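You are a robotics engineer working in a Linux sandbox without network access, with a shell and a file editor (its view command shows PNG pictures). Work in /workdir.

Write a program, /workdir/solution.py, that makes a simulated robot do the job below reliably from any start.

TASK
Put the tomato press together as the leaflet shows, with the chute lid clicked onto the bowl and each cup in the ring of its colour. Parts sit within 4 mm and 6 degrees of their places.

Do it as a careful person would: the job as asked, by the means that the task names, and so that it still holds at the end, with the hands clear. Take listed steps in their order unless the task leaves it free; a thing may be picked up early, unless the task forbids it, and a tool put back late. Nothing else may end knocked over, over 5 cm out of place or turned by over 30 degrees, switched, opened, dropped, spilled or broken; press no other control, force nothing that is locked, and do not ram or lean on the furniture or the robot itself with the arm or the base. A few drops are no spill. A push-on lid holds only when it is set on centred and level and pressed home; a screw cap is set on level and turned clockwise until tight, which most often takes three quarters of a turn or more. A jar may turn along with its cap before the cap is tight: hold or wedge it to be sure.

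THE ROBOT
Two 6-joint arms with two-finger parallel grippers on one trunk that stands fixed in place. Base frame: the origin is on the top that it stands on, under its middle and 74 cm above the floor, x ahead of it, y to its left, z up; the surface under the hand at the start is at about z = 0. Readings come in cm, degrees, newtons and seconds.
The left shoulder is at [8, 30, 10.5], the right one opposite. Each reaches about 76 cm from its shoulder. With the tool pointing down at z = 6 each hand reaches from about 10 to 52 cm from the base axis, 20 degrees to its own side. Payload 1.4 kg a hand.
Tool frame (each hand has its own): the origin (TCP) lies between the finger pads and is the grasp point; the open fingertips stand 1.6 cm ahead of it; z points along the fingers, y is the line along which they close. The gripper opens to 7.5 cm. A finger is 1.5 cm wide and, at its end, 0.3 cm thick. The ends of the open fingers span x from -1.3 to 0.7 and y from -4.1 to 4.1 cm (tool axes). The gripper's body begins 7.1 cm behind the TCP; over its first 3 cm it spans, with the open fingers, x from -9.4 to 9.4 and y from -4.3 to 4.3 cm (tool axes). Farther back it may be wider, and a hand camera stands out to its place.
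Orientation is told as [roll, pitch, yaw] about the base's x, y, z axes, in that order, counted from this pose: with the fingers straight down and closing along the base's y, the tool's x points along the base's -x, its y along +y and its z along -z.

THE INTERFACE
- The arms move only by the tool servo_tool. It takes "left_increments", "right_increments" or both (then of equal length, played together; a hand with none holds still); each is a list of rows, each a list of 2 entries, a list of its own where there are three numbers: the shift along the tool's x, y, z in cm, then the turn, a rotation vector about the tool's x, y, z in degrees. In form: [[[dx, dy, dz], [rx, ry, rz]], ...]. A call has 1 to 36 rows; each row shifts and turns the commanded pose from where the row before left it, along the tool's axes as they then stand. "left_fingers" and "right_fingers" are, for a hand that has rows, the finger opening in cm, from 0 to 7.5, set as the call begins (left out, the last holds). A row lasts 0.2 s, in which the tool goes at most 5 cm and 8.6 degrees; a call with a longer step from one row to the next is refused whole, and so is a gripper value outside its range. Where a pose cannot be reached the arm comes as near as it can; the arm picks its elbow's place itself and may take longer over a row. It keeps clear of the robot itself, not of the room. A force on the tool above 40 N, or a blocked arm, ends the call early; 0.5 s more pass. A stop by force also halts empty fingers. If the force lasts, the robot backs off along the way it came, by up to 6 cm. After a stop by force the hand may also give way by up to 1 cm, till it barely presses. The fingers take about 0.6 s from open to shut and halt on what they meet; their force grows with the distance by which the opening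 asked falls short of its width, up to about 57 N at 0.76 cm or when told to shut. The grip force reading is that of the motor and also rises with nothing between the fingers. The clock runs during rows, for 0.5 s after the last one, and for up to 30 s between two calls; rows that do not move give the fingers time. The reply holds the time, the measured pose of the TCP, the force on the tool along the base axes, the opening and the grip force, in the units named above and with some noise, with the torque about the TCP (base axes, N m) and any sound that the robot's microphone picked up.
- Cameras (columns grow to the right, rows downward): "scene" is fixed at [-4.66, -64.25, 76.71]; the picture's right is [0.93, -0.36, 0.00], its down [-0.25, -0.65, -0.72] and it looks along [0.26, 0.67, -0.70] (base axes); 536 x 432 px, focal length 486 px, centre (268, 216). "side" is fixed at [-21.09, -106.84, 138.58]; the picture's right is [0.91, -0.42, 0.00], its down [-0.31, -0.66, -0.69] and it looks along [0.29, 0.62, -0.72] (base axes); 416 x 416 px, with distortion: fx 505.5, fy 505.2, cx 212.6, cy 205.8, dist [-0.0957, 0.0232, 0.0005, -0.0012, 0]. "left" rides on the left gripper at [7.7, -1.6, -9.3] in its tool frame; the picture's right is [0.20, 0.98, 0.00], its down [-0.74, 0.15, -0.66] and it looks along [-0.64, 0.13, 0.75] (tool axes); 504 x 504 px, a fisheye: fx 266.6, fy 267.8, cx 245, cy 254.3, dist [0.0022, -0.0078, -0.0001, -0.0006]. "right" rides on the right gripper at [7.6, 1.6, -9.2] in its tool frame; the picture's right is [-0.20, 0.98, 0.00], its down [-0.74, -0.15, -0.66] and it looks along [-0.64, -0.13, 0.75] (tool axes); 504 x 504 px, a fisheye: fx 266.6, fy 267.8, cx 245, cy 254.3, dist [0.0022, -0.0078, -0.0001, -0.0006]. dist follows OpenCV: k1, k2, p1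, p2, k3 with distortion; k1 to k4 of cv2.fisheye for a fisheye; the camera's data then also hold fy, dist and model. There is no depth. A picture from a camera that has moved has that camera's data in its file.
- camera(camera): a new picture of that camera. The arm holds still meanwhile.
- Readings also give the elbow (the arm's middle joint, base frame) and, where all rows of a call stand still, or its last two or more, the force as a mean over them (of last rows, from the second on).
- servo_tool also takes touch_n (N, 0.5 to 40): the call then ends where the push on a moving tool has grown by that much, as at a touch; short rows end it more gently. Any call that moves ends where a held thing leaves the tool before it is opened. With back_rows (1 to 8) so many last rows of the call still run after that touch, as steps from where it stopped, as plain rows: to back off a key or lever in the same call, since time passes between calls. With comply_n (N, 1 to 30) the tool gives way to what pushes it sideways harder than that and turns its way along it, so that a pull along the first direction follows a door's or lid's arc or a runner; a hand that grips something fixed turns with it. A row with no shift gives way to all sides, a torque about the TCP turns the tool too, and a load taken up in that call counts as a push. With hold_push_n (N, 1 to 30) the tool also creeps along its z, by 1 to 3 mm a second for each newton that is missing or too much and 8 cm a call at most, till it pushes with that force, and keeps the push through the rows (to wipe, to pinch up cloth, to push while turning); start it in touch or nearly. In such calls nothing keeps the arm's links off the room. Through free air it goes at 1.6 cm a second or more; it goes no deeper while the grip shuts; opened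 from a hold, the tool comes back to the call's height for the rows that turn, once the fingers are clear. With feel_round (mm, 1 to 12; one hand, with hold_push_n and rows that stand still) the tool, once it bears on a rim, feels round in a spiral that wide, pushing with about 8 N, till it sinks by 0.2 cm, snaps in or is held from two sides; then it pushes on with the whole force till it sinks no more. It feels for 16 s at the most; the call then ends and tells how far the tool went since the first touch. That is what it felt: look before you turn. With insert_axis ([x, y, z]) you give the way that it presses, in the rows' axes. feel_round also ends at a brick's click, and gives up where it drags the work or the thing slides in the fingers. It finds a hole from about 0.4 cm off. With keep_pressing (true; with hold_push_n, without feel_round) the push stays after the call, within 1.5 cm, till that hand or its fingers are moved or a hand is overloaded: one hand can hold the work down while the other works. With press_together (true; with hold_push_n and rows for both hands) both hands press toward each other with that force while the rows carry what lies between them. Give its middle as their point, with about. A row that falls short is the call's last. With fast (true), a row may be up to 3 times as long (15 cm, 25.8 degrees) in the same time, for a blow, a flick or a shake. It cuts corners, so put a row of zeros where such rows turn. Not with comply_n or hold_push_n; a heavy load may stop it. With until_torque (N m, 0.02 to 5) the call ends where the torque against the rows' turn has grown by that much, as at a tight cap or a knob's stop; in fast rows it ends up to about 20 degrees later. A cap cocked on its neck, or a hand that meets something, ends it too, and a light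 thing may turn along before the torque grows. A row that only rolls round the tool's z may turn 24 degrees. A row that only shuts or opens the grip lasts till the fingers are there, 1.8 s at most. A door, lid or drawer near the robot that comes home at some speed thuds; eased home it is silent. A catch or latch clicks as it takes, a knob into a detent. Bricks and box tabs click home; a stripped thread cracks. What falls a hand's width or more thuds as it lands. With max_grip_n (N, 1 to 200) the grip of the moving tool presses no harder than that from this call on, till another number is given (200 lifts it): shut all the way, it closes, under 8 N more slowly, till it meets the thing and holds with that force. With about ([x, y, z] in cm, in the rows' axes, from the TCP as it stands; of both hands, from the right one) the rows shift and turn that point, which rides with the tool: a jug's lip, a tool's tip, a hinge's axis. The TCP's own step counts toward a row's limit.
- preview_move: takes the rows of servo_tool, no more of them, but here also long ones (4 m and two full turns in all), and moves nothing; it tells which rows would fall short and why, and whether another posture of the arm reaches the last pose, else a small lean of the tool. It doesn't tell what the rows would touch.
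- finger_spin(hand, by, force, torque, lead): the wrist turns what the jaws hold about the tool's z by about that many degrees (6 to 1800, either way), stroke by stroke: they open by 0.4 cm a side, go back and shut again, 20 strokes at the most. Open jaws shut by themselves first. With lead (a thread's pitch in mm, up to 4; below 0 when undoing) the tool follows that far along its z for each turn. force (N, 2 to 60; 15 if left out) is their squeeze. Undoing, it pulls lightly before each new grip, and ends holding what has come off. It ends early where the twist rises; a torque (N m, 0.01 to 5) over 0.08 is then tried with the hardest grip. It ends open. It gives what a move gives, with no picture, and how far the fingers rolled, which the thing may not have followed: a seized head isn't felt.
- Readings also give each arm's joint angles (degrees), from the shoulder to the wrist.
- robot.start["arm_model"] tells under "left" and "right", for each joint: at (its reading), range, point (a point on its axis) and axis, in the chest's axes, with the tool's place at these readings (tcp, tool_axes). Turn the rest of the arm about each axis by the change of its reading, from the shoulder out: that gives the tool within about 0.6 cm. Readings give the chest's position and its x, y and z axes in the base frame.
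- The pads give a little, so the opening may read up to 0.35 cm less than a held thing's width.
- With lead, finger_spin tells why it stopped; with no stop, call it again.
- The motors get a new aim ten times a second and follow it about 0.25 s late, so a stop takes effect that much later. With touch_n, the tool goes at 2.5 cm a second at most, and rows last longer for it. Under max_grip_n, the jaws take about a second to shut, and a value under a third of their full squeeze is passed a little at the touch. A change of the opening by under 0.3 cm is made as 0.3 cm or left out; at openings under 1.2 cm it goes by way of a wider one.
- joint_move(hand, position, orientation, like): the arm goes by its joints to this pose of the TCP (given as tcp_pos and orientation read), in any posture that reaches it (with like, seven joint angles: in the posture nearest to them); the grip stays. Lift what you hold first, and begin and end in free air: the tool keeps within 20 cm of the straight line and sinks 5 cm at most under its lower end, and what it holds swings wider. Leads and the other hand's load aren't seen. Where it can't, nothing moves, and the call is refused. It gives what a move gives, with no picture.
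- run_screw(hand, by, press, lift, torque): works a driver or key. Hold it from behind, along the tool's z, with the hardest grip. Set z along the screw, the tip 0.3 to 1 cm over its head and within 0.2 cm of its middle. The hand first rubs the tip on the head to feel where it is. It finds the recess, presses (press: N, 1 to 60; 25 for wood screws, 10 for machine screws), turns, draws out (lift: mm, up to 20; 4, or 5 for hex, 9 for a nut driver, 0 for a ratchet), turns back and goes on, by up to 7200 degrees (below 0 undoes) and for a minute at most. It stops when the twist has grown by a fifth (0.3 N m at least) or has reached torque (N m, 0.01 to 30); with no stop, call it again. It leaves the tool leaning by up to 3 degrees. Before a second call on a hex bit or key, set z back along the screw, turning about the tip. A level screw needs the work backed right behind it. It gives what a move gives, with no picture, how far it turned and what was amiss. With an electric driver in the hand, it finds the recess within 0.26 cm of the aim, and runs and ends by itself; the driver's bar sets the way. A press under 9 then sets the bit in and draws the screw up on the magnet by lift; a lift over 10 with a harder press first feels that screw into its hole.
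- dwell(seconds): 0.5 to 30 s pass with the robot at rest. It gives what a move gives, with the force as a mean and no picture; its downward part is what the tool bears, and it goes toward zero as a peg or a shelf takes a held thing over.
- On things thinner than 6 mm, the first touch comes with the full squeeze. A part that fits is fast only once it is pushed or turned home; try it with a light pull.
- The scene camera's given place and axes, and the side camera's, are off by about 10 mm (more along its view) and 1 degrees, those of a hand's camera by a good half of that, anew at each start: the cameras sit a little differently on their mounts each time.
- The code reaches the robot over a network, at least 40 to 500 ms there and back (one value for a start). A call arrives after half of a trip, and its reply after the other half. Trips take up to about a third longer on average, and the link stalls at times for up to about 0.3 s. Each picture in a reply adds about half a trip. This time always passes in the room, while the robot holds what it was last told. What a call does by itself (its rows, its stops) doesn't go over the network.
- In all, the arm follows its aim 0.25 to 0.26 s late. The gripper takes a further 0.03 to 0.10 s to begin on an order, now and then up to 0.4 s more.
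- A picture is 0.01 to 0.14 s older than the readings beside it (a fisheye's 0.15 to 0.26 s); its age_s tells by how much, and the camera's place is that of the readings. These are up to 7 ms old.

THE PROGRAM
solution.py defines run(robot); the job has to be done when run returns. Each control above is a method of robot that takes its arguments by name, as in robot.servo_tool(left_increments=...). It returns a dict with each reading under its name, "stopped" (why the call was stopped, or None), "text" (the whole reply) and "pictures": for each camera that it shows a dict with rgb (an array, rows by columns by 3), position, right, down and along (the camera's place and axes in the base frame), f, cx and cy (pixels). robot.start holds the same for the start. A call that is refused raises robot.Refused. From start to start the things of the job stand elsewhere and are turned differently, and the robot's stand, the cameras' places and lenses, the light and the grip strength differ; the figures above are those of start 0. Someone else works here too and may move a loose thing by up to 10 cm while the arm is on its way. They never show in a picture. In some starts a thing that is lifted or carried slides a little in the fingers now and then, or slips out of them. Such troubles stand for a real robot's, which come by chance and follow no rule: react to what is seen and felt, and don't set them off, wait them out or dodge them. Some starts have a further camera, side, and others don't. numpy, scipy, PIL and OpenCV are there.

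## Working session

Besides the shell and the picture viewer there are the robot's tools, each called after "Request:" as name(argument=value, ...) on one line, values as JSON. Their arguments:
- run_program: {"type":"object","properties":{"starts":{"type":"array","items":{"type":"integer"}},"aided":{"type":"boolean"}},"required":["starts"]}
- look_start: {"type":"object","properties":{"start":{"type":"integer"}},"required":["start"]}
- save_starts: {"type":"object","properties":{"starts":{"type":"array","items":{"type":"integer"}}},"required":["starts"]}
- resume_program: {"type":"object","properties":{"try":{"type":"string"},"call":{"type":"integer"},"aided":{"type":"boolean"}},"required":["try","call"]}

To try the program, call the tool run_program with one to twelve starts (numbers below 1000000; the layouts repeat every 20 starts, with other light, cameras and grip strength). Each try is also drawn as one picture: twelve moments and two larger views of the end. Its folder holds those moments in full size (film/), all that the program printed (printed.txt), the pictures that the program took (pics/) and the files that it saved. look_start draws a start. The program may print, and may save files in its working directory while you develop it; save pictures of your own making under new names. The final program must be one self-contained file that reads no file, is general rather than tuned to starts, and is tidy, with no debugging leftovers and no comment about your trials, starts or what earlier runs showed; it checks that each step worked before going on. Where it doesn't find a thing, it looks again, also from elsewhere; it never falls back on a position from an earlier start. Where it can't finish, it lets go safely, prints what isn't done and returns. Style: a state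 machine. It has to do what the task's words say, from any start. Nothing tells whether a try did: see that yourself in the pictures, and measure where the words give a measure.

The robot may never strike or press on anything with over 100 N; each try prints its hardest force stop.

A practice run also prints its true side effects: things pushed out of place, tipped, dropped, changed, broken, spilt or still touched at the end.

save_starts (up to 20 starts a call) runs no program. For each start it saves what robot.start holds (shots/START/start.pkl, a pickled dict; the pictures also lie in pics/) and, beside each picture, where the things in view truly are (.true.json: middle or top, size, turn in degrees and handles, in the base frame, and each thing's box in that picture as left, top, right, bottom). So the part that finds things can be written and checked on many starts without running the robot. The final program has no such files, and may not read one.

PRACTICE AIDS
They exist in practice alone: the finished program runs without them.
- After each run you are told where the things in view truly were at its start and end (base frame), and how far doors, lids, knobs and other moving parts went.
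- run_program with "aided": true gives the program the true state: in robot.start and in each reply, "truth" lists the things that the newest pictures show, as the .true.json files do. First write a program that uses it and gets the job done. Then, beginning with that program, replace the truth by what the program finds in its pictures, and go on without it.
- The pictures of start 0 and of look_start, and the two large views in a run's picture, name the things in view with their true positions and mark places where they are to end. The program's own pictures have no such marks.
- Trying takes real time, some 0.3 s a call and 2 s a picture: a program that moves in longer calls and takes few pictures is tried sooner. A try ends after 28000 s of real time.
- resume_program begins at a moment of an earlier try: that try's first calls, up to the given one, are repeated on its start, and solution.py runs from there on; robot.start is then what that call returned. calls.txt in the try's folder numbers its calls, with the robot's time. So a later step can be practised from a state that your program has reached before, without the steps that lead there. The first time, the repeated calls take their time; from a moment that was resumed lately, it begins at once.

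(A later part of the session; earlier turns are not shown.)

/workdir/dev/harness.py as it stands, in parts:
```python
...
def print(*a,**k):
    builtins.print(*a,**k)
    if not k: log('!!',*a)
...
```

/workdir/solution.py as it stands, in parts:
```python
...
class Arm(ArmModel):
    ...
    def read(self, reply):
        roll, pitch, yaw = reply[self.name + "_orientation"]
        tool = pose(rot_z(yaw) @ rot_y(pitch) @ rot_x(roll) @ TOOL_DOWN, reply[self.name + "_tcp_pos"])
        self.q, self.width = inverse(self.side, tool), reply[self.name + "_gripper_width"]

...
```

```bash
cd /workdir; cat > dev/lint.py <<'E'
import ast,re,sys,builtins,collections
src=open('/workdir/solution.py').read(); tree=ast.parse(src)
defs=collections.Counter(); uses=collections.Counter()
for n in ast.walk(tree):
    if isinstance(n,(ast.FunctionDef,ast.ClassDef)): defs[n.name]+=1
    elif isinstance(n,ast.Name): (defs if isinstance(n.ctx,ast.Store) else uses)[n.id]+=1
    elif isinstance(n,ast.Attribute): (defs if isinstance(n.ctx,ast.Store) else uses)[n.attr]+=1
    elif isinstance(n,ast.arg): defs[n.arg]+=1
    elif isinstance(n,ast.alias): defs[n.asname or n.name]+=1
print('unused',[d for d in defs if not uses[d] and not d.startswith('_')])
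names={n.id for n in ast.walk(tree) if isinstance(n,ast.Name) and isinstance(n.ctx,ast.Load)}
print('undefined',[n for n in names if n not in defs and not hasattr(builtins,n)])
for f in ast.walk(tree):
    if isinstance(f,ast.FunctionDef):
        st={n.id for n in ast.walk(f) if isinstance(n,ast.Name) and isinstance(n.ctx,ast.Store)}|{a.arg for a in f.args.args}
        ld={n.id for n in ast.walk(f) if isinstance(n,ast.Name) and isinstance(n.ctx,ast.Load)}
        if (u:=st-ld-{'_','self'}): print(f.name,u)
E
python dev/lint.py; cat src/f_belief.py; cat src/c_vision.py
```

```text
unused []
undefined ['refusal', 'why']
# ---------------------------------------------------------------- what is known of the arms and the things

FIT_FLOOR = sigmas(0.03, 0.03, 0.03, 0.15, 0.15, 0.15)
SLACK = sigmas(0.09, 0.09, 0.1, 0.25, 0.3, 0.25)
JOINTS, SAG, ROOT, FLANGE, PLAY, MOUNT = (slice(a, a + 6) for a in range(0, 36, 6))
ARM_SPREAD = np.r_[[1.0, 1.0, 1.2, 2.0, 2.0, 1.5], [1e-4, 0.02, 0.03, 0.08, 0.1, 1e-4], [0.6, 0.6, 0.3, 0.5, 0.5, 0.3],
                   [0.25, 0.25, 0.25, 0.8, 0.8, 0.8], np.sqrt(np.diag(SLACK)), [0.4, 0.4, 0.9, 0.5, 0.5, 0.5]]


class Belief:
    """A Kalman filter over small corrections to its members, each of which takes its own in by correct()."""

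    def __init__(self):
        self.cov, self.rows = np.zeros((0, 0)), {}

    def reset(self, member, spread):
        """From now on the member is known within this covariance, whatever is known of the others."""
        if member not in self.rows:
            self.rows[member] = len(self.cov) + np.arange(len(spread))
            self.cov = np.pad(self.cov, (0, len(spread)))
        self.fade(self.rows[member], 0.0, spread)

    def fade(self, rows, kept, added):
        self.cov[rows] *= kept
        self.cov[:, rows] *= kept
        self.cov[np.ix_(rows, rows)] += added

    def turn(self, thing, angle, doubt):
        """Turns a thing about its axis; its turn is then known within doubt."""
        rows, J = self.rows[thing], np.kron(np.eye(2), rot_z(-angle))
        thing.pose = thing.pose @ pose(rot_z(angle))
        self.cov[rows] = J @ self.cov[rows]
        self.cov[:, rows] = self.cov[:, rows] @ J.T
        self.fade(rows[5:], 0.0, doubt ** 2)

    def matrix(self, terms):
        H = np.zeros((6, len(self.cov)))
        for member, part in terms:
            H[:, self.rows[member]] += part
        return H

    def spread(self, terms):
        """The covariance of a sum of the members' corrections, each times its matrix."""
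        H = self.matrix(terms)
        return H @ self.cov @ H.T + 1e-6 * np.eye(6)

    def learn(self, terms, expected, fit, floor=FIT_FLOOR):
        """Takes in a fit of a pose that was expected elsewhere, and whose nudge the terms make up."""
        H = self.matrix(terms)
        shared = self.cov @ H.T
        gain = shared @ inv(np.eye(6) + fit.info @ (H @ shared + floor))
        correction = gain @ (fit.info @ gap(expected, fit.pose) + fit.pull)
        self.cov -= gain @ fit.info @ shared.T
        self.cov = (self.cov + self.cov.T) / 2
        for member, rows in self.rows.items():
            member.correct(correction[rows])


class ArmModel:
    """Where a tool and its camera truly are at given readings of the joints."""

    def __init__(self, name, belief):
        self.name, self.side, self.belief = name, SIDES[name], belief
        self.errors = np.zeros(len(ARM_SPREAD))
        belief.reset(self, sigmas(*ARM_SPREAD))
        s = self.side
        along = unit([-0.643, 0.1335 * s, 0.7542])
        right = unit(np.cross([-0.7385, 0.153 * s, -0.6565], along))
        self.drawn_mount = pose(np.array([right, np.cross(along, right), along]).T, (7.72, -1.58 * s, -9.3))
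        self.root = shift(6, 30 * s, 0)
        self.q, self.width, self.seen_at = np.zeros(6), 7.5, np.zeros(6)

    def correct(self, change):
        self.errors += change

    def true_tool(self, q):
        e = self.errors
        tool = forward(self.side, q + e[JOINTS] + e[SAG] * weight_pull(self.side, q))
        return nudge(nudge(self.root, e[ROOT]) @ inv(self.root) @ tool, e[FLANGE] + e[PLAY])

    def posture_for(self, tool):
        """The readings at which the tool truly has this pose."""
        q = inverse(self.side, tool)
        for _ in range(3):
            q = inverse(self.side, forward(self.side, q) @ inv(self.true_tool(q)) @ tool)
        return q

    @property
    def world(self):
        return self.true_tool(self.q)

    @property
    def mount(self):
        return nudge(self.drawn_mount, self.errors[MOUNT])

    @property
    def camera(self):
        return self.world @ self.mount

    def terms(self, M):
        """How the errors of the model move a pose M that rides with the tool."""
        J, pull, tool = jacobian(self.side, self.q), weight_pull(self.side, self.q), self.world
        moves = np.c_[J, J * pull, carried(self.root, tool), np.eye(6), np.eye(6), np.zeros((6, 6))]
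        return [(self, carried(tool, M) @ moves)]

    def mount_terms(self, M):
        """How the error of the camera's mount moves what is seen at pose M in its axes."""
        return [(self, np.c_[np.zeros((6, 30)), -carried(np.eye(4), M)])]

    def loosen(self):
        """Forgets as much of the joints' play as they may have changed it by since the last picture."""
        kept = 0.85 * math.exp(-norm(self.q - self.seen_at) / 40)
        self.errors[PLAY] *= kept
        self.belief.fade(self.belief.rows[self][PLAY], kept, (1 - kept ** 2) * SLACK)
        self.seen_at = self.q


class Thing:
    """A thing of the job. Its pose is told in the axes of its holder: the table (None), the base or an arm.

    order is the number of turns about its axis that leave it looking the same, or 0 if it is round.
    bulk is what the arms keep clear of. It is astray while the pictures show that it isn't at its pose."""

    def __init__(self, name, solids, colour, order=0):
        self.name, self.shape, self.solids, self.colour, self.order = name, solids, solids, colour, order
        self.pose, self.holder, self.astray = None, None, False
        self.bulk = [s for s in solids if s.drawn or name not in TRAYS] + [CAGE_WALL] * (name == "cage")
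        self.points, self.normals = skin_of(solids, 1.2)
        self.radius = np.hypot(*self.points[:, :2].T).max()
        self.height = self.points[:, 2].max()
        self.foot = np.abs(self.points[:, :2]).max(0).min()
        self.middle = (self.points.min(0) + self.points.max(0)) / 2
        self.small = self.radius < 12
        self.flat = bool(self.small and self.height < 2)
        self.body = [s for s in solids if isinstance(s, Lathe) and not s.frame[:3, 3].any()]
        self.features = [s for s in solids if s not in self.body and self.small]
        self.turn_proof = 0
        self.stands_at = 0.3 if self.small else 0
        self.floor = FIT_FLOOR * (100 if self.height < 2 and not self.small else 1)

    def correct(self, change):
        if self.pose is not None:
            self.pose = nudge(self.pose, change)

    def squash(self, direction, width):
        """A soft ring now shows only that wide along a direction in its axes, and longer across it."""
        turn, less = pose(rot_z(heading(direction))), 1 - width / (2 * self.radius)
        self.solids = transformed(self.shape, turn @ np.diag([1 - less, 1 + less / 2, 1, 1]) @ turn.T)

    def lying_tilts(self):
        """The tilts at which it can lie on its side."""
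        points = skin_of([s for s in self.shape if s in self.body or isinstance(s, Rib)], 0.3)[0]
        profile = np.c_[np.hypot(*points[:, :2].T), points[:, 2]]
        hull = ConvexHull(profile.round(1))
        sides = zip(hull.equations, profile[hull.simplices])
        return [heading((-z, r)) for (r, z, _), (a, b) in sides if r > 0.5 and norm(a - b) > 2]

    def safe_lean(self):
        """A tilt from which it falls back onto its foot."""
        return min(0.6 * heading((self.middle[2], self.points[self.points[:, 2] < 0.1, 0].max())), 25)

    def resting(self, R):
        """Its pose when it rests at this orientation, with its middle over the origin."""
        return pose(R, -np.r_[R[:2] @ self.middle, (self.points @ R[2]).min()])

    def stood_up(self):
        """The pose in which it would stand on the table, right under its present place."""
        world = self.world
        return pose(turn_onto(world[:3, 2], UP) @ world[:3, :3], (*world[:2, 3], self.stands_at))

    def about_middle(self, spread, R):
        """A covariance told about its middle in level axes, as that of a nudge when it has orientation R."""
        J = carried(pose(R.T, self.middle), np.eye(4))
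        return J @ spread @ J.T

    @property
    def world(self):
        return self.pose if self.holder is None else self.holder.world @ self.pose

    def terms(self, M):
        """How the errors of this thing and of its holder move a pose M that rides with it."""
        return [(self, carried(self.world, M))] + ([] if self.holder is None else self.holder.terms(M))
# ---------------------------------------------------------------- pictures and model fitting

BINS = 8
BLURS = (4.0, 2.0, 1.0)
EDGE_FLOOR = 0.012
PIXEL_NOISE = 1.0
GRIPPER_PATCH = np.s_[430:480, 200:290]  # grey, and so a measure of the colour cast
USUAL_HIGHLIGHTS = 5.09


class View:
    """A picture of a hand's camera with its fisheye lens, its tints and its edge maps."""

    def __init__(self, picture):
        self.lens = picture
        self.rgb = np.ascontiguousarray(picture["rgb"])
        self.size = np.array(self.rgb.shape[1::-1])
        self.usable = np.zeros(self.rgb.shape[:2], np.uint8)
        self.usable[3:-3, 3:-3] = 1
        y, x = np.indices(self.usable.shape)
        self.usable[np.hypot(x - picture["cx"], y - picture["cy"]) > 274] = 0
        self.smooth = cv2.GaussianBlur(self.rgb.astype(np.float32), (0, 0), 0.8)
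        logs = np.log(self.smooth + 25)
        r, g, b = cv2.split(logs)
        features = cv2.merge([(r + g + b) / 3, (r - g) * 0.9, ((r + g) / 2 - b) * 0.9])
        self.gx = cv2.Scharr(features, cv2.CV_32F, 1, 0) / 32
        self.gy = cv2.Scharr(features, cv2.CV_32F, 0, 1) / 32
        self.maps = None
        r, g, b = cv2.split(np.log(self.smooth + 8))
        self.tints = cv2.merge([(r + g + b) / 3, r - g, (r + g) / 2 - b])
        self.tints[..., 0] -= 0.8 * (np.percentile(self.tints[self.usable > 0, 0], 90) - USUAL_HIGHLIGHTS)
        self.tints[..., 1:] -= np.median(self.tints[GRIPPER_PATCH], (0, 1))[1:]

    def likeness(self, colour):
        """For each pixel, how well (0 to 1) it goes with a colour: the mean and the spread of three tints."""
        off = (((self.tints - np.float32(colour[0])) / np.float32(colour[1])) ** 2).sum(2)
        return self.usable / (1 + (off / 5) ** 2)

    def project(self, points):
        """Pixels of points given in the camera's axes."""
        lens = self.lens
        x, y, z = np.moveaxis(points, -1, 0)
        r = np.sqrt(x * x + y * y) + 1e-9
        t = np.arctan2(r, z)
        k, t2 = [float(v) for v in lens["dist"]], np.minimum(t * t, 2.0)
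        s = t * (1 + t2 * (k[0] + t2 * (k[1] + t2 * (k[2] + t2 * k[3])))) / r
        return np.stack([lens["cx"] + lens["f"] * x * s, lens["cy"] + lens["fy"] * y * s], -1) - 0.5

    def rays(self, pixels):
        """About the directions, in the camera's axes, in which these pixels look."""
        angles = (pixels + 0.5 - [self.lens["cx"], self.lens["cy"]]) / [self.lens["f"], self.lens["fy"]]
        t = norm(angles, axis=1, keepdims=True)
        return np.c_[angles * np.sinc(t / np.pi), np.cos(t)]

    def index(self, pixels):
        p = np.clip(np.rint(pixels), 0, self.size - 1).astype(int)
        return p[..., 1], p[..., 0]

    def edge_maps(self):
        """For each blur and each direction, how much of an edge lies across it at each pixel."""
        if self.maps is None:
            xx, xy, yy = (self.gx ** 2).sum(2), (self.gx * self.gy).sum(2), (self.gy ** 2).sum(2)
            self.maps = np.zeros((len(BLURS), BINS) + xx.shape, np.float32)
            for k in range(BINS):
                c, s = math.cos(np.pi * k / BINS), math.sin(np.pi * k / BINS)
                across = np.maximum(c * c * xx + 2 * c * s * xy + s * s * yy, 0)
                e = np.maximum(across - 3 * (xx + yy - across), 0)
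                e = e / (e + (1.5 * EDGE_FLOOR) ** 2) * self.usable
                wide = cv2.GaussianBlur(e, (0, 0), 7)
                for level, blur in enumerate(BLURS):
                    self.maps[level, k] = cv2.GaussianBlur(e, (0, 0), blur) - 0.6 * wide
        return self.maps

    def edges_across(self, pixels, normals, width):
        """Offsets and strengths (0 to 1) of the edges that lie across each normal."""
        k = np.arange(-width - 1, width + 1.1, 0.5)
        side = normals[:, ::-1] * [-1, 1]
        gx = gy = 0
        for t in (-1.5, 0, 1.5):
            at = ((pixels + t * side)[:, None] + k[:, None] * normals[:, None]).astype(np.float32)
            gx, gy = (s + cv2.remap(g, at, None, cv2.INTER_CUBIC) / 3 for s, g in ((gx, self.gx), (gy, self.gy)))
        nx, ny = normals[:, 0, None, None], normals[:, 1, None, None]
        across, along = ((gx * nx + gy * ny) ** 2).sum(2), ((gy * nx - gx * ny) ** 2).sum(2)
        e = np.sqrt(across)
        left, mid, right = e[:, :-2], e[:, 1:-1], e[:, 2:]
        peak = (mid > left) & (mid >= right)
        offsets = k[1:-1] + np.where(peak, 0.25 * (left - right) / np.minimum(left - 2 * mid + right, -1e-9), 0)
        power = np.maximum(across - 3 * along, 0)[:, 1:-1]
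        strength = peak * power / (power + EDGE_FLOOR ** 2)
        top = np.argsort(-strength, axis=1)[:, :4]
        return np.take_along_axis(offsets, top, 1), np.take_along_axis(strength, top, 1)

    def agreement(self, pixels, normals, sigma):
        """How much of an edge (0 to 1) lies within about sigma of each pixel."""
        offsets, strength = self.edges_across(pixels, normals, 2 * sigma + 1)
        return (strength * np.exp(-0.5 * (offsets / sigma) ** 2)).max(1)


class Outline:
    """The edges that a view should show of some solids; all poses are in the camera's axes."""

    def __init__(self, view, solids, M, blockers=(), most=600):
        eye = inv(M)[:3, 3]
        p, t, n, there, outline = all_edges(solids, eye)
        self.ids = np.flatnonzero(there)
        self.whole = len(self.ids)
        seen = apply(M, p[self.ids])
        self.ids = self.ids[(view.usable[view.index(view.project(seen))] > 0) & (seen[:, 2] > 1)]
        self.ids = self.ids[::len(self.ids) // (3 * most) + 1]
        lifted = apply(M, p[self.ids] + 0.04 * n[self.ids])
        free = first_hit(solids, M, np.zeros(3), lifted) > 1
        for others, at in blockers:
            free[free] = first_hit(others, at, np.zeros(3), lifted[free]) > 0.985
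        self.ids = self.ids[free]
        if len(self.ids) > most:
            self.ids = self.ids[np.linspace(0, len(self.ids) - 1, most).astype(int)]
        self.points, self.tangents, self.outline = p[self.ids], t[self.ids], outline[self.ids]
        seen = apply(M, self.points)
        self.pixels = view.project(seen)
        along = view.project(seen + 0.01 * self.tangents @ M[:3, :3].T) - self.pixels
        self.normals = unit(along)[:, ::-1] * [-1, 1]
        self.weight = np.clip(norm(along, axis=1) * 100 * EDGE_STEP / 5, 0.1, 1)
        self.weight *= np.where(self.outline, 1.0, 0.6)
        self.jacobian = np.stack([view.project(apply(nudge(M, d), self.points)) - self.pixels
                                  for d in np.eye(6) * 0.01], -1) * 100


class Fit:
    """A pose in the camera's axes, what the edges tell of it, and how well they agree with it."""

    def __init__(self, M, info=None, score=0.0, count=0.0, merit=-1e9):
        self.pose, self.score, self.count, self.merit = M, score, count, merit
        self.info = np.zeros((6, 6)) if info is None else info
        self.pull = np.zeros(6)


def bin_of(normals):
    return np.rint(np.arctan2(normals[..., 1], normals[..., 0]) / np.pi * BINS).astype(int) % BINS


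def match(offsets, strength, expected, sigma):
    """Soft choice among edge candidates: the offset taken and the belief in it."""
    w = strength * np.exp(-0.5 * ((offsets - expected[:, None]) / sigma) ** 2)
    total = w.sum(1) + 1e-9
    return (w * offsets).sum(1) / total, total / (total + 0.15)


def refine(view, solids, prior, spread, start, blockers=(), widths=(2.5, 1.5, 1.0)):
    """Draws the edges of the solids onto those of the picture, from pose start.

    The prior pose holds within the covariance spread (of a nudge)."""
    M, stiffness, fit = start, inv(spread), Fit(start)
    for sigma in widths:
        o = Outline(view, solids, M, blockers)
        if len(o.ids) < 12:
            return Fit(M)
        offsets, strength = view.edges_across(o.pixels, o.normals, 2 * sigma + 1)
        J = np.einsum("ni,nij->nj", o.normals, o.jacobian)
        off, x = gap(prior, M), np.zeros(6)
        for s in sigma * np.array([1, 1, 0.85, 0.7, 0.7]):
            target, belief = match(offsets, strength, J @ x, s)
            w = belief * o.weight / PIXEL_NOISE ** 2
            info = J.T @ (J * w[:, None])
            x = np.linalg.solve(info + stiffness, J.T @ (w * target) - stiffness @ off)
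        M = nudge(M, x)
        agree = (strength * np.exp(-0.5 * ((offsets - (J @ x)[:, None]) / 1.0) ** 2)).max(1)
        count = o.weight.sum()
        score = agree @ o.weight / count
        fit = Fit(M, info, score, count, (score - 0.25) * count * 0.4 - 0.5 * (off + x) @ stiffness @ (off + x))
        fit.pull = J.T @ (w * (target - J @ x))
    return fit


def locate(view, solids, prior, spread, blockers=(), tries=3, swarm=1500, turns=()):
    """Searches the poses round the prior for those whose edges fit the picture, and refines the best.

    That one is also tried at these turns about its axis."""
    o = Outline(view, solids, prior, blockers, most=260)
    if len(o.ids) < 12:
        return Fit(prior)
    rng, root, maps = np.random.default_rng(0), np.linalg.cholesky(spread), view.edge_maps()
    J = (o.jacobian @ root).astype(np.float32)
    bins = bin_of(o.normals)
    across = np.einsum("ni,nij->nj", o.normals, J)
    sense = across.T @ across / len(across)
    x = np.r_[np.zeros((1, 6)), rng.normal(size=(2 * swarm, 6)) * 1.2]
    for level, pixels in ((0, 3.0), (0, 2.0), (1, 1.2), (1, 0.8), (2, 0.5), (2, 0.0)):
        row, column = view.index(o.pixels + (x.astype(np.float32) @ J.reshape(-1, 6).T).reshape(len(x), -1, 2))
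        value = maps[level][bins, row, column] @ o.weight * BLURS[level] ** 0.5 * 0.5 - 0.5 * (x * x).sum(1)
        order, kept = np.argsort(-value)[:400], []
        while len(order) and len(kept) < (16 if pixels else tries):
            kept.append(x[order[0]])
            d = x[order] - kept[-1]
            order = order[((d @ sense) * d).sum(1) > max(pixels, 1.5) ** 2]
        x = np.array(kept)
        if pixels:
            step = np.linalg.cholesky(inv(sense * 4 / pixels ** 2 + np.eye(6) * 4))
            x = np.r_[x, x[rng.integers(len(x), size=swarm // 2)] + rng.normal(size=(swarm // 2, 6)) @ step.T]
    fits = [refine(view, solids, prior, spread, nudge(prior, root @ v), blockers) for v in x]
    best = max(fits, key=lambda f: f.merit)
    fits = [refine(view, solids, prior, spread, best.pose @ spin(2, turn), blockers) for turn in turns]
    return max([best, *fits], key=lambda f: f.merit)


def carried(A, B):
    """How a nudge of A shows as a nudge of B."""
    D = inv(A) @ B
    J = np.kron(np.eye(2), D[:3, :3].T)
    J[:3, 3:] = D[:3, :3].T @ np.cross(np.eye(3), D[:3, 3]).T * np.pi / 180
    return J


def sigmas(*values):
    return np.diag(np.square(values)).astype(float)
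```

Request:
run_program(starts=[153,154,155,156,157,158,179,180,181,182,183,184])

```text
start 153: the program ran to its end; ended at 704 s after 255 calls; force stops 0; side effects: none; picture: runs/054_start153/film.png
truly, at the start (base frame, cm): tomato press base middle [32.0, 8.5, 7.5], turned -87.0 degrees; green skin cup middle [24.1, -13.2, 3.9], turned -81.0 degrees; red sauce cup middle [25.7, -23.1, 3.9], turned -81.0 degrees; press bowl middle [36.4, 48.3, 3.5], turned -87.0 degrees; shaft seal middle [22.4, 30.3, 1.0], turned -87.0 degrees; wiper cage middle [33.2, 30.8, 3.6], turned -123.0 degrees; sieve basket middle [21.0, 52.0, 4.2], turned -2.0 degrees; press auger middle [25.1, -35.5, 4.1], turned -171.0 degrees; feed funnel middle [38.6, -28.3, 2.2], turned -65.0 degrees; tomato pusher middle [20.3, 37.6, 4.4], turned 137.0 degrees; chute lid middle [39.7, -13.4, 4.7], turned -81.0 degrees; white drying tray middle [34.1, -21.8, 0.6], turned -81.0 degrees; green drying tray middle [30.7, 40.8, 0.6], turned -87.0 degrees; press leaflet middle [60.1, 15.8, 13.3], turned -90.0 degrees
truly, at the end (base frame, cm): tomato press base middle [32.0, 8.5, 7.5], turned -87.0 degrees; green skin cup middle [25.3, 13.9, 4.0], turned -69.0 degrees; red sauce cup middle [25.8, 2.5, 4.0], turned -99.0 degrees; press bowl middle [34.6, 8.6, 13.1], turned -86.0 degrees; shaft seal middle [35.0, 8.6, 11.1], turned -34.0 degrees; wiper cage middle [35.2, 8.5, 13.7], turned -146.0 degrees; sieve basket middle [35.0, 8.8, 14.3], turned -125.0 degrees; press auger middle [35.0, 8.7, 15.6], turned -26.0 degrees; feed funnel middle [35.1, 8.6, 24.5], turned -58.0 degrees; tomato pusher middle [35.1, 8.5, 23.7], turned 18.0 degrees; chute lid middle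 [35.1, 8.6, 19.7], turned -70.0 degrees; white drying tray middle [34.1, -21.8, 0.6], turned -81.0 degrees; green drying tray middle [30.7, 40.8, 0.6], turned -87.0 degrees; press leaflet middle [60.1, 15.8, 13.3], turned -90.0 degrees
The press is put together.

start 154: the program ran to its end; ended at 640 s after 229 calls; force stops 0; side effects: none; picture: runs/054_start154/film.png
truly, at the start (base frame, cm): tomato press base middle [33.9, -21.2, 7.5], turned -87.0 degrees; green skin cup middle [24.7, -45.6, 3.9], turned -76.0 degrees; red sauce cup middle [30.1, -64.8, 3.9], turned -64.0 degrees; press bowl middle [38.1, 16.4, 3.5], turned -89.0 degrees; shaft seal middle [28.6, 0.2, 1.0], turned 30.0 degrees; wiper cage middle [39.2, 0.8, 3.6], turned -89.0 degrees; sieve basket middle [23.1, 17.8, 4.2], turned -89.0 degrees; press auger middle [7.4, -59.5, 3.7], turned 38.0 degrees; feed funnel middle [41.9, -57.5, 2.2], turned -83.0 degrees; tomato pusher middle [19.8, 7.6, 4.4], turned 166.0 degrees; chute lid middle [40.1, -44.5, 4.7], turned -76.0 degrees; white drying tray middle [35.3, -53.3, 0.6], turned -76.0 degrees; green drying tray middle [32.1, 9.1, 0.6], turned -89.0 degrees
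truly, at the end (base frame, cm): tomato press base middle [33.9, -21.2, 7.5], turned -87.0 degrees; green skin cup middle [27.3, -15.8, 4.0], turned -2.0 degrees; red sauce cup middle [27.9, -27.2, 4.0], turned 44.0 degrees; press bowl middle [36.5, -21.0, 13.1], turned -88.0 degrees; shaft seal middle [36.9, -21.0, 11.1], turned 33.0 degrees; wiper cage middle [37.0, -20.9, 13.7], turned -88.0 degrees; sieve basket middle [36.8, -20.9, 14.3], turned -155.0 degrees; press auger middle [37.0, -21.1, 15.6], turned 153.0 degrees; feed funnel middle [36.9, -21.0, 24.5], turned -26.0 degrees; tomato pusher middle [36.9, -20.9, 23.7], turned 104.0 degrees; chute lid middle [36.9, -21.0, 19.7], turned -33.0 degrees; white drying tray middle [35.3, -53.3, 0.6], turned -76.0 degrees; green drying tray middle [32.1, 9.1, 0.6], turned -89.0 degrees; press leaflet middle [59.4, -20.3, 13.3], turned -91.0 degrees
The press is put together.

start 155: the program ran to its end; ended at 601 s after 225 calls; force stops 0; side effects: none; picture: runs/054_start155/film.png
truly, at the start (base frame, cm): tomato press base middle [33.2, 18.8, 7.5], turned -86.0 degrees; green skin cup middle [25.7, -1.4, 3.9], turned -141.0 degrees; red sauce cup middle [17.9, -15.3, 3.5], turned 68.0 degrees; press bowl middle [37.2, 57.0, 3.5], turned -86.0 degrees; shaft seal middle [23.4, 36.0, 1.0], turned -50.0 degrees; wiper cage middle [41.2, 40.6, 3.6], turned 173.0 degrees; sieve basket middle [22.1, 57.6, 4.2], turned -86.0 degrees; press auger middle [28.7, -16.2, 4.1], turned 75.0 degrees; feed funnel middle [40.0, -21.2, 2.2], turned -92.0 degrees; tomato pusher middle [24.6, 46.7, 4.4], turned -84.0 degrees; chute lid middle [42.5, -3.4, 4.7], turned -82.0 degrees; white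 drying tray middle [36.8, -11.7, 0.6], turned -82.0 degrees; press leaflet middle [60.4, 20.5, 13.3], turned -86.0 degrees; green drying tray middle [31.5, 49.4, 0.6], turned -86.0 degrees
truly, at the end (base frame, cm): tomato press base middle [33.2, 18.8, 7.5], turned -86.0 degrees; green skin cup middle [26.6, 24.2, 4.0], turned -135.0 degrees; red sauce cup middle [27.3, 12.7, 4.0], turned 145.0 degrees; press bowl middle [35.9, 19.0, 13.1], turned -87.0 degrees; shaft seal middle [36.2, 19.0, 11.1], turned -13.0 degrees; wiper cage middle [36.3, 19.1, 13.7], turned 153.0 degrees; sieve basket middle [36.1, 19.1, 14.3], turned -165.0 degrees; press auger middle [36.3, 19.0, 15.6], turned 93.0 degrees; feed funnel middle [36.3, 19.0, 24.5], turned -68.0 degrees; tomato pusher middle [36.2, 19.1, 23.7], turned 144.0 degrees; chute lid middle [36.3, 19.0, 19.7], turned -65.0 degrees; green drying tray middle [31.5, 49.4, 0.6], turned -86.0 degrees; press leaflet middle [60.4, 20.5, 13.3], turned -86.0 degrees; white drying tray middle [36.8, -11.7, 0.6], turned -82.0 degrees
The press is put together.

start 156: the program ran to its end; ended at 643 s after 234 calls; force stops 0; side effects: none; picture: runs/054_start156/film.png
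truly, at the start (base frame, cm): tomato press base middle [38.2, -26.2, 7.5], turned -86.0 degrees; green skin cup middle [35.3, -46.2, 3.9], turned 172.0 degrees; red sauce cup middle [12.5, -56.9, 3.5], turned 176.0 degrees; press bowl middle [43.1, 13.3, 3.6], turned -131.0 degrees; shaft seal middle [35.1, -8.8, 1.0], turned 90.0 degrees; wiper cage middle [44.4, -4.6, 3.6], turned -86.0 degrees; sieve basket middle [27.6, 11.5, 4.2], turned -86.0 degrees; press auger middle [33.2, -69.3, 4.1], turned -10.0 degrees; feed funnel middle [45.0, -66.0, 2.2], turned 86.0 degrees; tomato pusher middle [27.9, -8.7, 4.4], turned 48.0 degrees; chute lid middle [47.5, -48.7, 4.7], turned -85.0 degrees; green drying tray middle [36.9, 3.3, 0.6], turned -86.0 degrees; white drying tray middle [41.4, -56.7, 0.6], turned -85.0 degrees
truly, at the end (base frame, cm): tomato press base middle [38.2, -26.2, 7.5], turned -86.0 degrees; green skin cup middle [31.5, -20.9, 4.0], turned -156.0 degrees; red sauce cup middle [32.2, -32.4, 4.0], turned -90.0 degrees; press bowl middle [40.9, -26.0, 13.1], turned -87.0 degrees; shaft seal middle [41.2, -26.1, 11.1], turned 34.0 degrees; wiper cage middle [41.4, -26.0, 13.7], turned -86.0 degrees; sieve basket middle [41.3, -26.0, 14.3], turned -137.0 degrees; press auger middle [41.3, -26.0, 15.6], turned 34.0 degrees; feed funnel middle [41.2, -26.0, 24.5], turned 132.0 degrees; tomato pusher middle [41.2, -26.0, 23.7], turned 65.0 degrees; chute lid middle [41.3, -26.0, 19.7], turned -58.0 degrees; white drying tray middle [41.4, -56.7, 0.6], turned -85.0 degrees; green drying tray middle [36.9, 3.3, 0.6], turned -86.0 degrees; press leaflet middle [65.2, -25.9, 13.3], turned -90.0 degrees
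The press is put together.

start 157: the program ran to its end; ended at 586 s after 237 calls; force stops 0; side effects: none; picture: runs/054_start157/film.png
truly, at the start (base frame, cm): tomato press base middle [35.4, 13.9, 7.5], turned -89.0 degrees; green skin cup middle [26.0, -4.6, 3.9], turned 27.0 degrees; red sauce cup middle [26.5, -22.7, 3.9], turned 179.0 degrees; press bowl middle [37.9, 52.4, 3.5], turned -84.0 degrees; shaft seal middle [28.6, 30.3, 1.0], turned -107.0 degrees; wiper cage middle [39.4, 35.4, 3.6], turned -86.0 degrees; sieve basket middle [20.8, 53.7, 4.2], turned -26.0 degrees; press auger middle [17.5, -20.9, 3.7], turned -87.0 degrees; feed funnel middle [41.2, -24.2, 2.2], turned -137.0 degrees; tomato pusher middle [23.2, 41.2, 4.4], turned -86.0 degrees; chute lid middle [41.9, -7.8, 4.7], turned -86.0 degrees; white drying tray middle [35.6, -15.6, 0.6], turned -86.0 degrees; green drying tray middle [31.9, 43.3, 0.6], turned -86.0 degrees; press leaflet middle [60.6, 16.1, 13.3], turned -87.0 degrees
truly, at the end (base frame, cm): tomato press base middle [35.4, 13.9, 7.5], turned -89.0 degrees; green skin cup middle [29.0, 19.5, 4.0], turned 43.0 degrees; red sauce cup middle [29.3, 8.1, 4.0], turned 167.0 degrees; press bowl middle [38.0, 14.1, 13.1], turned -89.0 degrees; shaft seal middle [38.4, 14.0, 11.1], turned -30.0 degrees; wiper cage middle [38.4, 14.0, 13.7], turned -149.0 degrees; sieve basket middle [38.2, 13.9, 14.3], turned -150.0 degrees; press auger middle [38.4, 14.0, 15.6], turned -28.0 degrees; feed funnel middle [38.4, 14.1, 24.5], turned -116.0 degrees; tomato pusher middle [38.3, 14.2, 23.7], turned 136.0 degrees; chute lid middle [38.4, 14.1, 19.7], turned -77.0 degrees; green drying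 tray middle [31.9, 43.3, 0.6], turned -86.0 degrees; white drying tray middle [35.6, -15.6, 0.6], turned -86.0 degrees; press leaflet middle [60.6, 16.1, 13.3], turned -87.0 degrees
The press is put together.

start 158: the program ran to its end; ended at 620 s after 237 calls; force stops 0; side effects: none; picture: runs/054_start158/film.png
truly, at the start (base frame, cm): tomato press base middle [33.3, 18.6, 7.5], turned -87.0 degrees; green skin cup middle [26.9, -1.4, 3.9], turned -104.0 degrees; red sauce cup middle [27.0, -13.2, 3.9], turned -85.0 degrees; press bowl middle [35.3, 55.8, 3.5], turned -8.0 degrees; shaft seal middle [22.2, 38.0, 1.0], turned -88.0 degrees; wiper cage middle [32.8, 39.8, 3.6], turned 101.0 degrees; sieve basket middle [21.6, 56.8, 4.2], turned -88.0 degrees; press auger middle [8.7, -9.0, 3.7], turned -107.0 degrees; feed funnel middle [40.9, -23.1, 2.2], turned -162.0 degrees; tomato pusher middle [21.9, 46.4, 4.4], turned -88.0 degrees; chute lid middle [41.6, -4.4, 4.7], turned -85.0 degrees; green drying tray middle [30.7, 48.3, 0.6], turned -88.0 degrees; white drying tray middle [35.5, -12.4, 0.6], turned -85.0 degrees
truly, at the end (base frame, cm): tomato press base middle [33.3, 18.6, 7.5], turned -87.0 degrees; green skin cup middle [26.5, 24.1, 4.0], turned -105.0 degrees; red sauce cup middle [27.3, 12.4, 4.0], turned -96.0 degrees; press bowl middle [35.9, 18.6, 13.1], turned -88.0 degrees; shaft seal middle [36.3, 18.7, 11.1], turned -54.0 degrees; wiper cage middle [36.3, 18.5, 13.7], turned 92.0 degrees; sieve basket middle [36.3, 18.6, 14.3], turned 161.0 degrees; press auger middle [36.3, 18.7, 15.6], turned -27.0 degrees; feed funnel middle [36.2, 18.7, 24.5], turned -132.0 degrees; tomato pusher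 middle [36.2, 18.7, 23.7], turned 136.0 degrees; chute lid middle [36.3, 18.6, 19.7], turned -58.0 degrees; green drying tray middle [30.7, 48.3, 0.6], turned -88.0 degrees; white drying tray middle [35.5, -12.4, 0.6], turned -85.0 degrees; press leaflet middle [58.6, 30.6, 13.3], turned -87.0 degrees
The press is put together.

start 179: the program ran to its end; ended at 668 s after 257 calls; force stops 0; side effects: none; picture: runs/054_start179/film.png
truly, at the start (base frame, cm): tomato press base middle [33.2, 8.8, 7.5], turned -86.0 degrees; green skin cup middle [26.2, -15.4, 3.9], turned -83.0 degrees; red sauce cup middle [30.4, -30.6, 3.9], turned 72.0 degrees; press bowl middle [37.6, 45.9, 3.5], turned -86.0 degrees; shaft seal middle [28.4, 25.3, 1.0], turned -175.0 degrees; wiper cage middle [39.4, 30.4, 3.6], turned -86.0 degrees; sieve basket middle [21.3, 49.1, 4.2], turned -111.0 degrees; press auger middle [16.2, -27.7, 3.7], turned -110.0 degrees; feed funnel middle [43.6, -31.1, 2.2], turned -83.0 degrees; tomato pusher middle [23.2, 36.2, 4.4], turned -86.0 degrees; chute lid middle [41.7, -16.0, 4.7], turned -83.0 degrees; white drying tray middle [35.9, -24.2, 0.6], turned -83.0 degrees; green drying tray middle [31.9, 38.3, 0.6], turned -86.0 degrees; press leaflet middle [59.3, 8.9, 13.3], turned -90.0 degrees
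truly, at the end (base frame, cm): tomato press base middle [33.2, 8.8, 7.5], turned -86.0 degrees; green skin cup middle [26.5, 14.1, 4.0], turned -72.0 degrees; red sauce cup middle [27.2, 2.7, 4.0], turned 88.0 degrees; press bowl middle [35.8, 8.9, 13.1], turned -86.0 degrees; shaft seal middle [36.2, 9.0, 11.1], turned -122.0 degrees; wiper cage middle [36.2, 8.9, 13.7], turned -146.0 degrees; sieve basket middle [36.0, 9.0, 14.3], turned 110.0 degrees; press auger middle [36.2, 9.0, 15.6], turned -147.0 degrees; feed funnel middle [36.2, 8.9, 24.5], turned -78.0 degrees; tomato pusher middle [36.1, 8.9, 23.7], turned -114.0 degrees; chute lid middle [36.2, 8.9, 19.7], turned -65.0 degrees; white drying tray middle [35.9, -24.2, 0.6], turned -83.0 degrees; green drying tray middle [31.9, 38.3, 0.6], turned -86.0 degrees
seal: it isn't plainly seen on its seat
auger: no grip takes it from where it is to its seat
The press is put together.

start 180: the program ran to its end; ended at 785 s after 258 calls; force stops 0; side effects: none; picture: runs/054_start180/film.png
truly, at the start (base frame, cm): tomato press base middle [33.2, 8.8, 7.5], turned -86.0 degrees; green skin cup middle [21.4, -11.8, 3.9], turned 87.0 degrees; red sauce cup middle [24.9, -22.2, 3.9], turned -86.0 degrees; press bowl middle [37.2, 46.3, 3.5], turned -86.0 degrees; shaft seal middle [23.4, 28.2, 1.0], turned -86.0 degrees; wiper cage middle [38.1, 30.5, 3.6], turned 17.0 degrees; sieve basket middle [19.8, 45.9, 4.2], turned -115.0 degrees; press auger middle [22.9, -34.3, 4.1], turned -12.0 degrees; feed funnel middle [40.6, -29.0, 2.2], turned -86.0 degrees; tomato pusher middle [20.9, 35.2, 4.4], turned 107.0 degrees; chute lid middle [36.8, -15.9, 4.7], turned 91.0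 degrees; white drying tray middle [33.3, -21.7, 0.6], turned -86.0 degrees; green drying tray middle [31.5, 38.7, 0.6], turned -86.0 degrees; press leaflet middle [60.4, 10.5, 13.3], turned -86.0 degrees
truly, at the end (base frame, cm): tomato press base middle [33.2, 8.8, 7.5], turned -86.0 degrees; green skin cup middle [26.5, 14.1, 4.0], turned 113.0 degrees; red sauce cup middle [27.3, 2.7, 4.0], turned -104.0 degrees; press bowl middle [35.7, 9.1, 13.1], turned -87.0 degrees; shaft seal middle [36.2, 9.0, 11.1], turned -111.0 degrees; wiper cage middle [36.1, 9.0, 13.7], turned -25.0 degrees; sieve basket middle [36.0, 9.1, 14.3], turned 97.0 degrees; press auger middle [36.2, 9.0, 15.6], turned -29.0 degrees; feed funnel middle [36.1, 9.1, 24.5], turned -106.0 degrees; tomato pusher middle [36.2, 9.1, 23.7], turned 73.0 degrees; chute lid middle [36.1, 9.1, 19.7], turned 105.0 degrees; white drying tray middle [33.3, -21.7, 0.6], turned -86.0 degrees; green drying tray middle [31.5, 38.7, 0.6], turned -86.0 degrees
seal: it isn't where it was
funnel: it doesn't sit right
The press is put together.

start 181: the program ran to its end; ended at 701 s after 258 calls; force stops 0; side effects: none; picture: runs/054_start181/film.png
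truly, at the start (base frame, cm): tomato press base middle [33.2, 8.8, 7.5], turned -86.0 degrees; green skin cup middle [29.0, -13.0, 3.9], turned -136.0 degrees; red sauce cup middle [27.8, -24.3, 3.9], turned -86.0 degrees; press bowl middle [35.0, 46.7, 3.5], turned -83.0 degrees; shaft seal middle [25.7, 26.6, 1.0], turned -17.0 degrees; wiper cage middle [36.2, 29.5, 3.6], turned -164.0 degrees; sieve basket middle [20.0, 46.5, 4.2], turned -83.0 degrees; press auger middle [18.1, -31.3, 3.7], turned 160.0 degrees; feed funnel middle [47.3, -34.6, 2.2], turned -105.0 degrees; tomato pusher middle [21.2, 36.2, 4.4], turned -83.0 degrees; chute lid middle [42.6, -15.8, 4.7], turned -86.0 degrees; white drying tray middle [36.4, -23.7, 0.6], turned -86.0 degrees; green drying tray middle [29.8, 38.8, 0.6], turned -83.0 degrees; press leaflet middle [60.1, 9.8, 13.3], turned -90.0 degrees
truly, at the end (base frame, cm): tomato press base middle [33.2, 8.8, 7.5], turned -86.0 degrees; green skin cup middle [26.5, 14.1, 4.0], turned -118.0 degrees; red sauce cup middle [27.1, 2.7, 4.0], turned -99.0 degrees; press bowl middle [35.9, 9.0, 13.1], turned -87.0 degrees; shaft seal middle [36.2, 9.0, 11.1], turned 50.0 degrees; wiper cage middle [36.2, 8.9, 13.7], turned 155.0 degrees; sieve basket middle [36.3, 8.9, 14.3], turned 136.0 degrees; press auger middle [36.3, 9.0, 15.6], turned -146.0 degrees; feed funnel middle [36.4, 9.0, 24.5], turned -10.0 degrees; tomato pusher middle [36.3, 9.0, 23.7], turned -119.0 degrees; chute lid middle [36.3, 9.0, 19.7], turned -67.0 degrees; white drying tray middle [36.4, -23.7, 0.6], turned -86.0 degrees; green drying tray middle [29.8, 38.8, 0.6], turned -83.0 degrees
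auger: no grip takes it from where it is to its seat
The press is put together.

start 182: the program ran to its end; ended at 615 s after 261 calls; force stops 0; side effects: none; picture: runs/054_start182/film.png
truly, at the start (base frame, cm): tomato press base middle [33.2, -1.2, 7.5], turned -86.0 degrees; green skin cup middle [27.8, -20.4, 3.9], turned 24.0 degrees; red sauce cup middle [25.0, -31.8, 3.9], turned -92.0 degrees; press bowl middle [37.6, 35.9, 3.5], turned -86.0 degrees; shaft seal middle [28.7, 18.8, 1.0], turned 92.0 degrees; wiper cage middle [39.4, 20.4, 3.6], turned -86.0 degrees; sieve basket middle [21.1, 39.3, 4.2], turned -156.0 degrees; press auger middle [27.6, -42.5, 4.1], turned 72.0 degrees; feed funnel middle [42.5, -44.1, 2.2], turned 13.0 degrees; tomato pusher middle [19.9, 18.9, 4.4], turned -151.0 degrees; chute lid middle [40.6, -25.0, 4.7], turned -92.0 degrees; white drying tray middle [33.5, -32.1, 0.6], turned -92.0 degrees; green drying tray middle [31.9, 28.3, 0.6], turned -86.0 degrees; press leaflet middle [60.1, -0.1, 13.3], turned -90.0 degrees
truly, at the end (base frame, cm): tomato press base middle [33.2, -1.2, 7.5], turned -86.0 degrees; green skin cup middle [26.5, 4.3, 4.0], turned 78.0 degrees; red sauce cup middle [27.3, -7.4, 4.0], turned -101.0 degrees; press bowl middle [35.7, -1.1, 13.1], turned -86.0 degrees; shaft seal middle [36.1, -1.0, 11.1], turned 3.0 degrees; wiper cage middle [36.2, -1.1, 13.7], turned -87.0 degrees; sieve basket middle [36.1, -0.8, 14.3], turned 52.0 degrees; press auger middle [36.2, -1.0, 15.6], turned -146.0 degrees; feed funnel middle [36.1, -1.1, 24.5], turned 67.0 degrees; tomato pusher middle [36.1, -1.0, 23.7], turned 179.0 degrees; chute lid middle [36.1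, -1.1, 19.7], turned -75.0 degrees; green drying tray middle [31.9, 28.3, 0.6], turned -86.0 degrees; white drying tray middle [33.5, -32.1, 0.6], turned -92.0 degrees
funnel: it doesn't sit right
The press is put together.

start 183: the program ran to its end; ended at 710 s after 283 calls; force stops 0; side effects: none; picture: runs/054_start183/film.png
truly, at the start (base frame, cm): tomato press base middle [33.2, 18.8, 7.5], turned -86.0 degrees; green skin cup middle [27.1, -4.9, 3.9], turned -84.0 degrees; red sauce cup middle [27.9, -18.0, 3.9], turned 29.0 degrees; press bowl middle [38.2, 55.5, 3.5], turned -88.0 degrees; shaft seal middle [20.3, 35.6, 1.0], turned -45.0 degrees; wiper cage middle [36.0, 40.2, 3.6], turned -84.0 degrees; sieve basket middle [23.2, 56.6, 4.2], turned -88.0 degrees; press auger middle [11.2, -17.2, 3.7], turned 180.0 degrees; feed funnel middle [44.9, -24.0, 2.2], turned 172.0 degrees; tomato pusher middle [23.5, 46.3, 4.4], turned -88.0 degrees; chute lid middle [42.6, -6.0, 4.7], turned -84.0 degrees; white drying tray middle [36.5, -14.0, 0.6], turned -84.0 degrees; press leaflet middle [59.8, 22.6, 13.3], turned -90.0 degrees; green drying tray middle [32.3, 48.1, 0.6], turned -88.0 degrees
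truly, at the end (base frame, cm): tomato press base middle [33.2, 18.8, 7.5], turned -86.0 degrees; green skin cup middle [26.6, 24.1, 4.0], turned -82.0 degrees; red sauce cup middle [27.2, 12.7, 4.0], turned 28.0 degrees; press bowl middle [35.7, 19.0, 13.1], turned -86.0 degrees; shaft seal middle [36.2, 19.0, 11.1], turned -143.0 degrees; wiper cage middle [36.3, 19.0, 13.7], turned -145.0 degrees; sieve basket middle [36.1, 19.1, 14.3], turned -176.0 degrees; press auger middle [36.2, 19.0, 15.6], turned -87.0 degrees; feed funnel middle [36.2, 19.1, 24.5], turned 172.0 degrees; tomato pusher middle [36.3, 19.0, 23.7], turned 129.0 degrees; chute lid middle [36.2, 19.0, 19.7], turned -64.0 degrees; green drying tray middle [32.3, 48.1, 0.6], turned -88.0 degrees; white drying tray middle [36.5, -14.0, 0.6], turned -84.0 degrees; press leaflet middle [59.8, 22.6, 13.3], turned -90.0 degrees
seal: no grip takes it from where it is to its seat
sieve: it isn't where it was
funnel: it doesn't sit right
The press is put together.

start 184: the program ran to its end; ended at 592 s after 239 calls; force stops 0; side effects: none; picture: runs/054_start184/film.png
truly, at the start (base frame, cm): tomato press base middle [32.6, 9.0, 7.5], turned -88.0 degrees; green skin cup middle [23.5, -14.1, 3.9], turned 12.0 degrees; red sauce cup middle [26.9, -25.3, 3.9], turned -86.0 degrees; press bowl middle [37.6, 45.8, 3.5], turned -86.0 degrees; shaft seal middle [30.1, 35.5, 1.0], turned 173.0 degrees; wiper cage middle [39.4, 30.3, 3.6], turned -86.0 degrees; sieve basket middle [20.4, 46.6, 4.2], turned 71.0 degrees; press auger middle [30.7, -34.9, 4.1], turned -86.0 degrees; feed funnel middle [45.4, -33.3, 2.2], turned 41.0 degrees; tomato pusher middle [20.2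, 26.4, 4.4], turned 22.0 degrees; chute lid middle [41.7, -16.9, 4.7], turned -86.0 degrees; white drying tray middle [35.4, -24.7, 0.6], turned -86.0 degrees; green drying tray middle [31.9, 38.2, 0.6], turned -86.0 degrees; press leaflet middle [60.4, 10.5, 13.3], turned -86.0 degrees
truly, at the end (base frame, cm): tomato press base middle [32.6, 9.0, 7.5], turned -88.0 degrees; green skin cup middle [26.0, 14.6, 4.0], turned 26.0 degrees; red sauce cup middle [26.4, 3.2, 4.0], turned -97.0 degrees; press bowl middle [35.2, 9.0, 13.1], turned -88.0 degrees; shaft seal middle [35.6, 9.0, 11.1], turned 159.0 degrees; wiper cage middle [35.7, 8.9, 13.7], turned -88.0 degrees; sieve basket middle [35.4, 9.0, 14.3], turned -73.0 degrees; press auger middle [35.6, 9.1, 15.6], turned -88.0 degrees; feed funnel middle [35.7, 8.9, 24.5], turned 144.0 degrees; tomato pusher middle [35.7, 8.9, 23.7], turned 8.0 degrees; chute lid middle [35.6, 9.0, 19.7], turned -67.0 degrees; white drying tray middle [35.4, -24.7, 0.6], turned -86.0 degrees; green drying tray middle [31.9, 38.2, 0.6], turned -86.0 degrees
The press is put together.
```

```bash
cd /workdir; ls runs/054_start180 runs/054_start180/film runs/054_start180/pics | head -130 | tr '\n' ' '; echo; tail -75 runs/054_start180/calls.txt | cut -c1-150 | head -60
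```

```text
runs/054_start180: calls.txt film film.png pics printed.txt solution.py  runs/054_start180/film: 00_0s.png 01_59s.png 02_76s.png 03_119s.png 04_163s.png 05_217s.png 06_270s.png 07_346s.png 08_438s.png 09_550s.png 10_650s.png 11_785s.png  runs/054_start180/pics: 000_left.json 000_left.png 000_right.json 000_right.png 000_scene.json 000_scene.png 000_side.json 000_side.png 008_left.json 008_left.png 011_right.json 011_right.png 015_right.json 015_right.png 019_right.json 019_right.png 025_right.json 025_right.png 028_right.json 028_right.png 030_right.json 030_right.png 037_right.json 037_right.png 043_left.json 043_left.png 046_left.json 046_left.png 053_left.json 053_left.png 056_left.json 056_left.png 058_left.json 058_left.png 064_left.json 064_left.png 067_left.json 067_left.png 069_left.json 069_left.png 077_left.json 077_left.png 080_left.json 080_left.png 083_left.json 083_left.png 091_left.json 091_left.png 095_left.json 095_left.png 099_left.json 099_left.png 102_left.json 102_left.png 104_left.json 104_left.png 111_left.json 111_left.png 113_left.json 113_left.png 117_left.json 117_left.png 123_left.json 123_left.png 126_left.json 126_left.png 128_left.json 128_left.png 133_left.json 133_left.png 136_left.json 136_left.png 138_left.json 138_left.png 146_left.json 146_left.png 149_left.json 149_left.png 152_left.json 152_left.png 157_left.json 157_left.png 161_left.json 161_left.png 164_left.json 164_left.png 170_left.json 170_left.png 175_right.json 175_right.png 177_right.json 177_right.png 182_right.json 182_right.png 185_right.json 185_right.png 187_right.json 187_right.png 194_right.json 194_right.png 198_left.json 198_left.png 201_left.json 201_left.png 207_left.json 207_left.png 209_left.json 
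184 590.1 s servo_tool
185 591.8 s servo_tool
186 593.9 s servo_tool
187 595.4 s servo_tool
188 598.2 s servo_tool
189 598.8 s camera
190 610.8 s servo_tool
191 611.4 s camera
192 615.6 s servo_tool
193 616.2 s camera
194 618.9 s servo_tool
195 621.4 s servo_tool
196 623.0 s servo_tool
197 624.7 s servo_tool
198 626.1 s servo_tool
199 628.4 s servo_tool
200 628.9 s camera
201 638.6 s servo_tool
202 639.1 s camera
203 642.4 s servo_tool
204 642.9 s camera
205 646.1 s servo_tool
206 647.8 s servo_tool
207 650.3 s servo_tool
208 652.1 s servo_tool
209 653.5 s servo_tool
210 655.8 s servo_tool
211 656.3 s camera
212 663.2 s servo_tool
213 663.7 s camera
214 668.7 s servo_tool
215 669.3 s camera
216 672.5 s servo_tool
217 675.0 s servo_tool
218 676.6 s servo_tool
219 677.8 s servo_tool
220 680.5 s servo_tool
221 681.0 s camera
222 686.4 s servo_tool
223 687.0 s camera
224 690.3 s servo_tool
225 690.8 s camera
226 694.3 s servo_tool
227 696.0 s servo_tool
228 697.6 s servo_tool
229 700.0 s servo_tool
230 701.7 s servo_tool
231 703.2 s servo_tool
232 705.5 s servo_tool
233 706.0 s camera
234 716.3 s servo_tool
235 726.2 s servo_tool
236 731.5 s servo_tool
237 732.0 s camera
238 735.5 s servo_tool
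239 736.1 s camera
240 738.5 s servo_tool
241 740.7 s servo_tool
242 742.4 s servo_tool
243 744.3 s servo_tool
```

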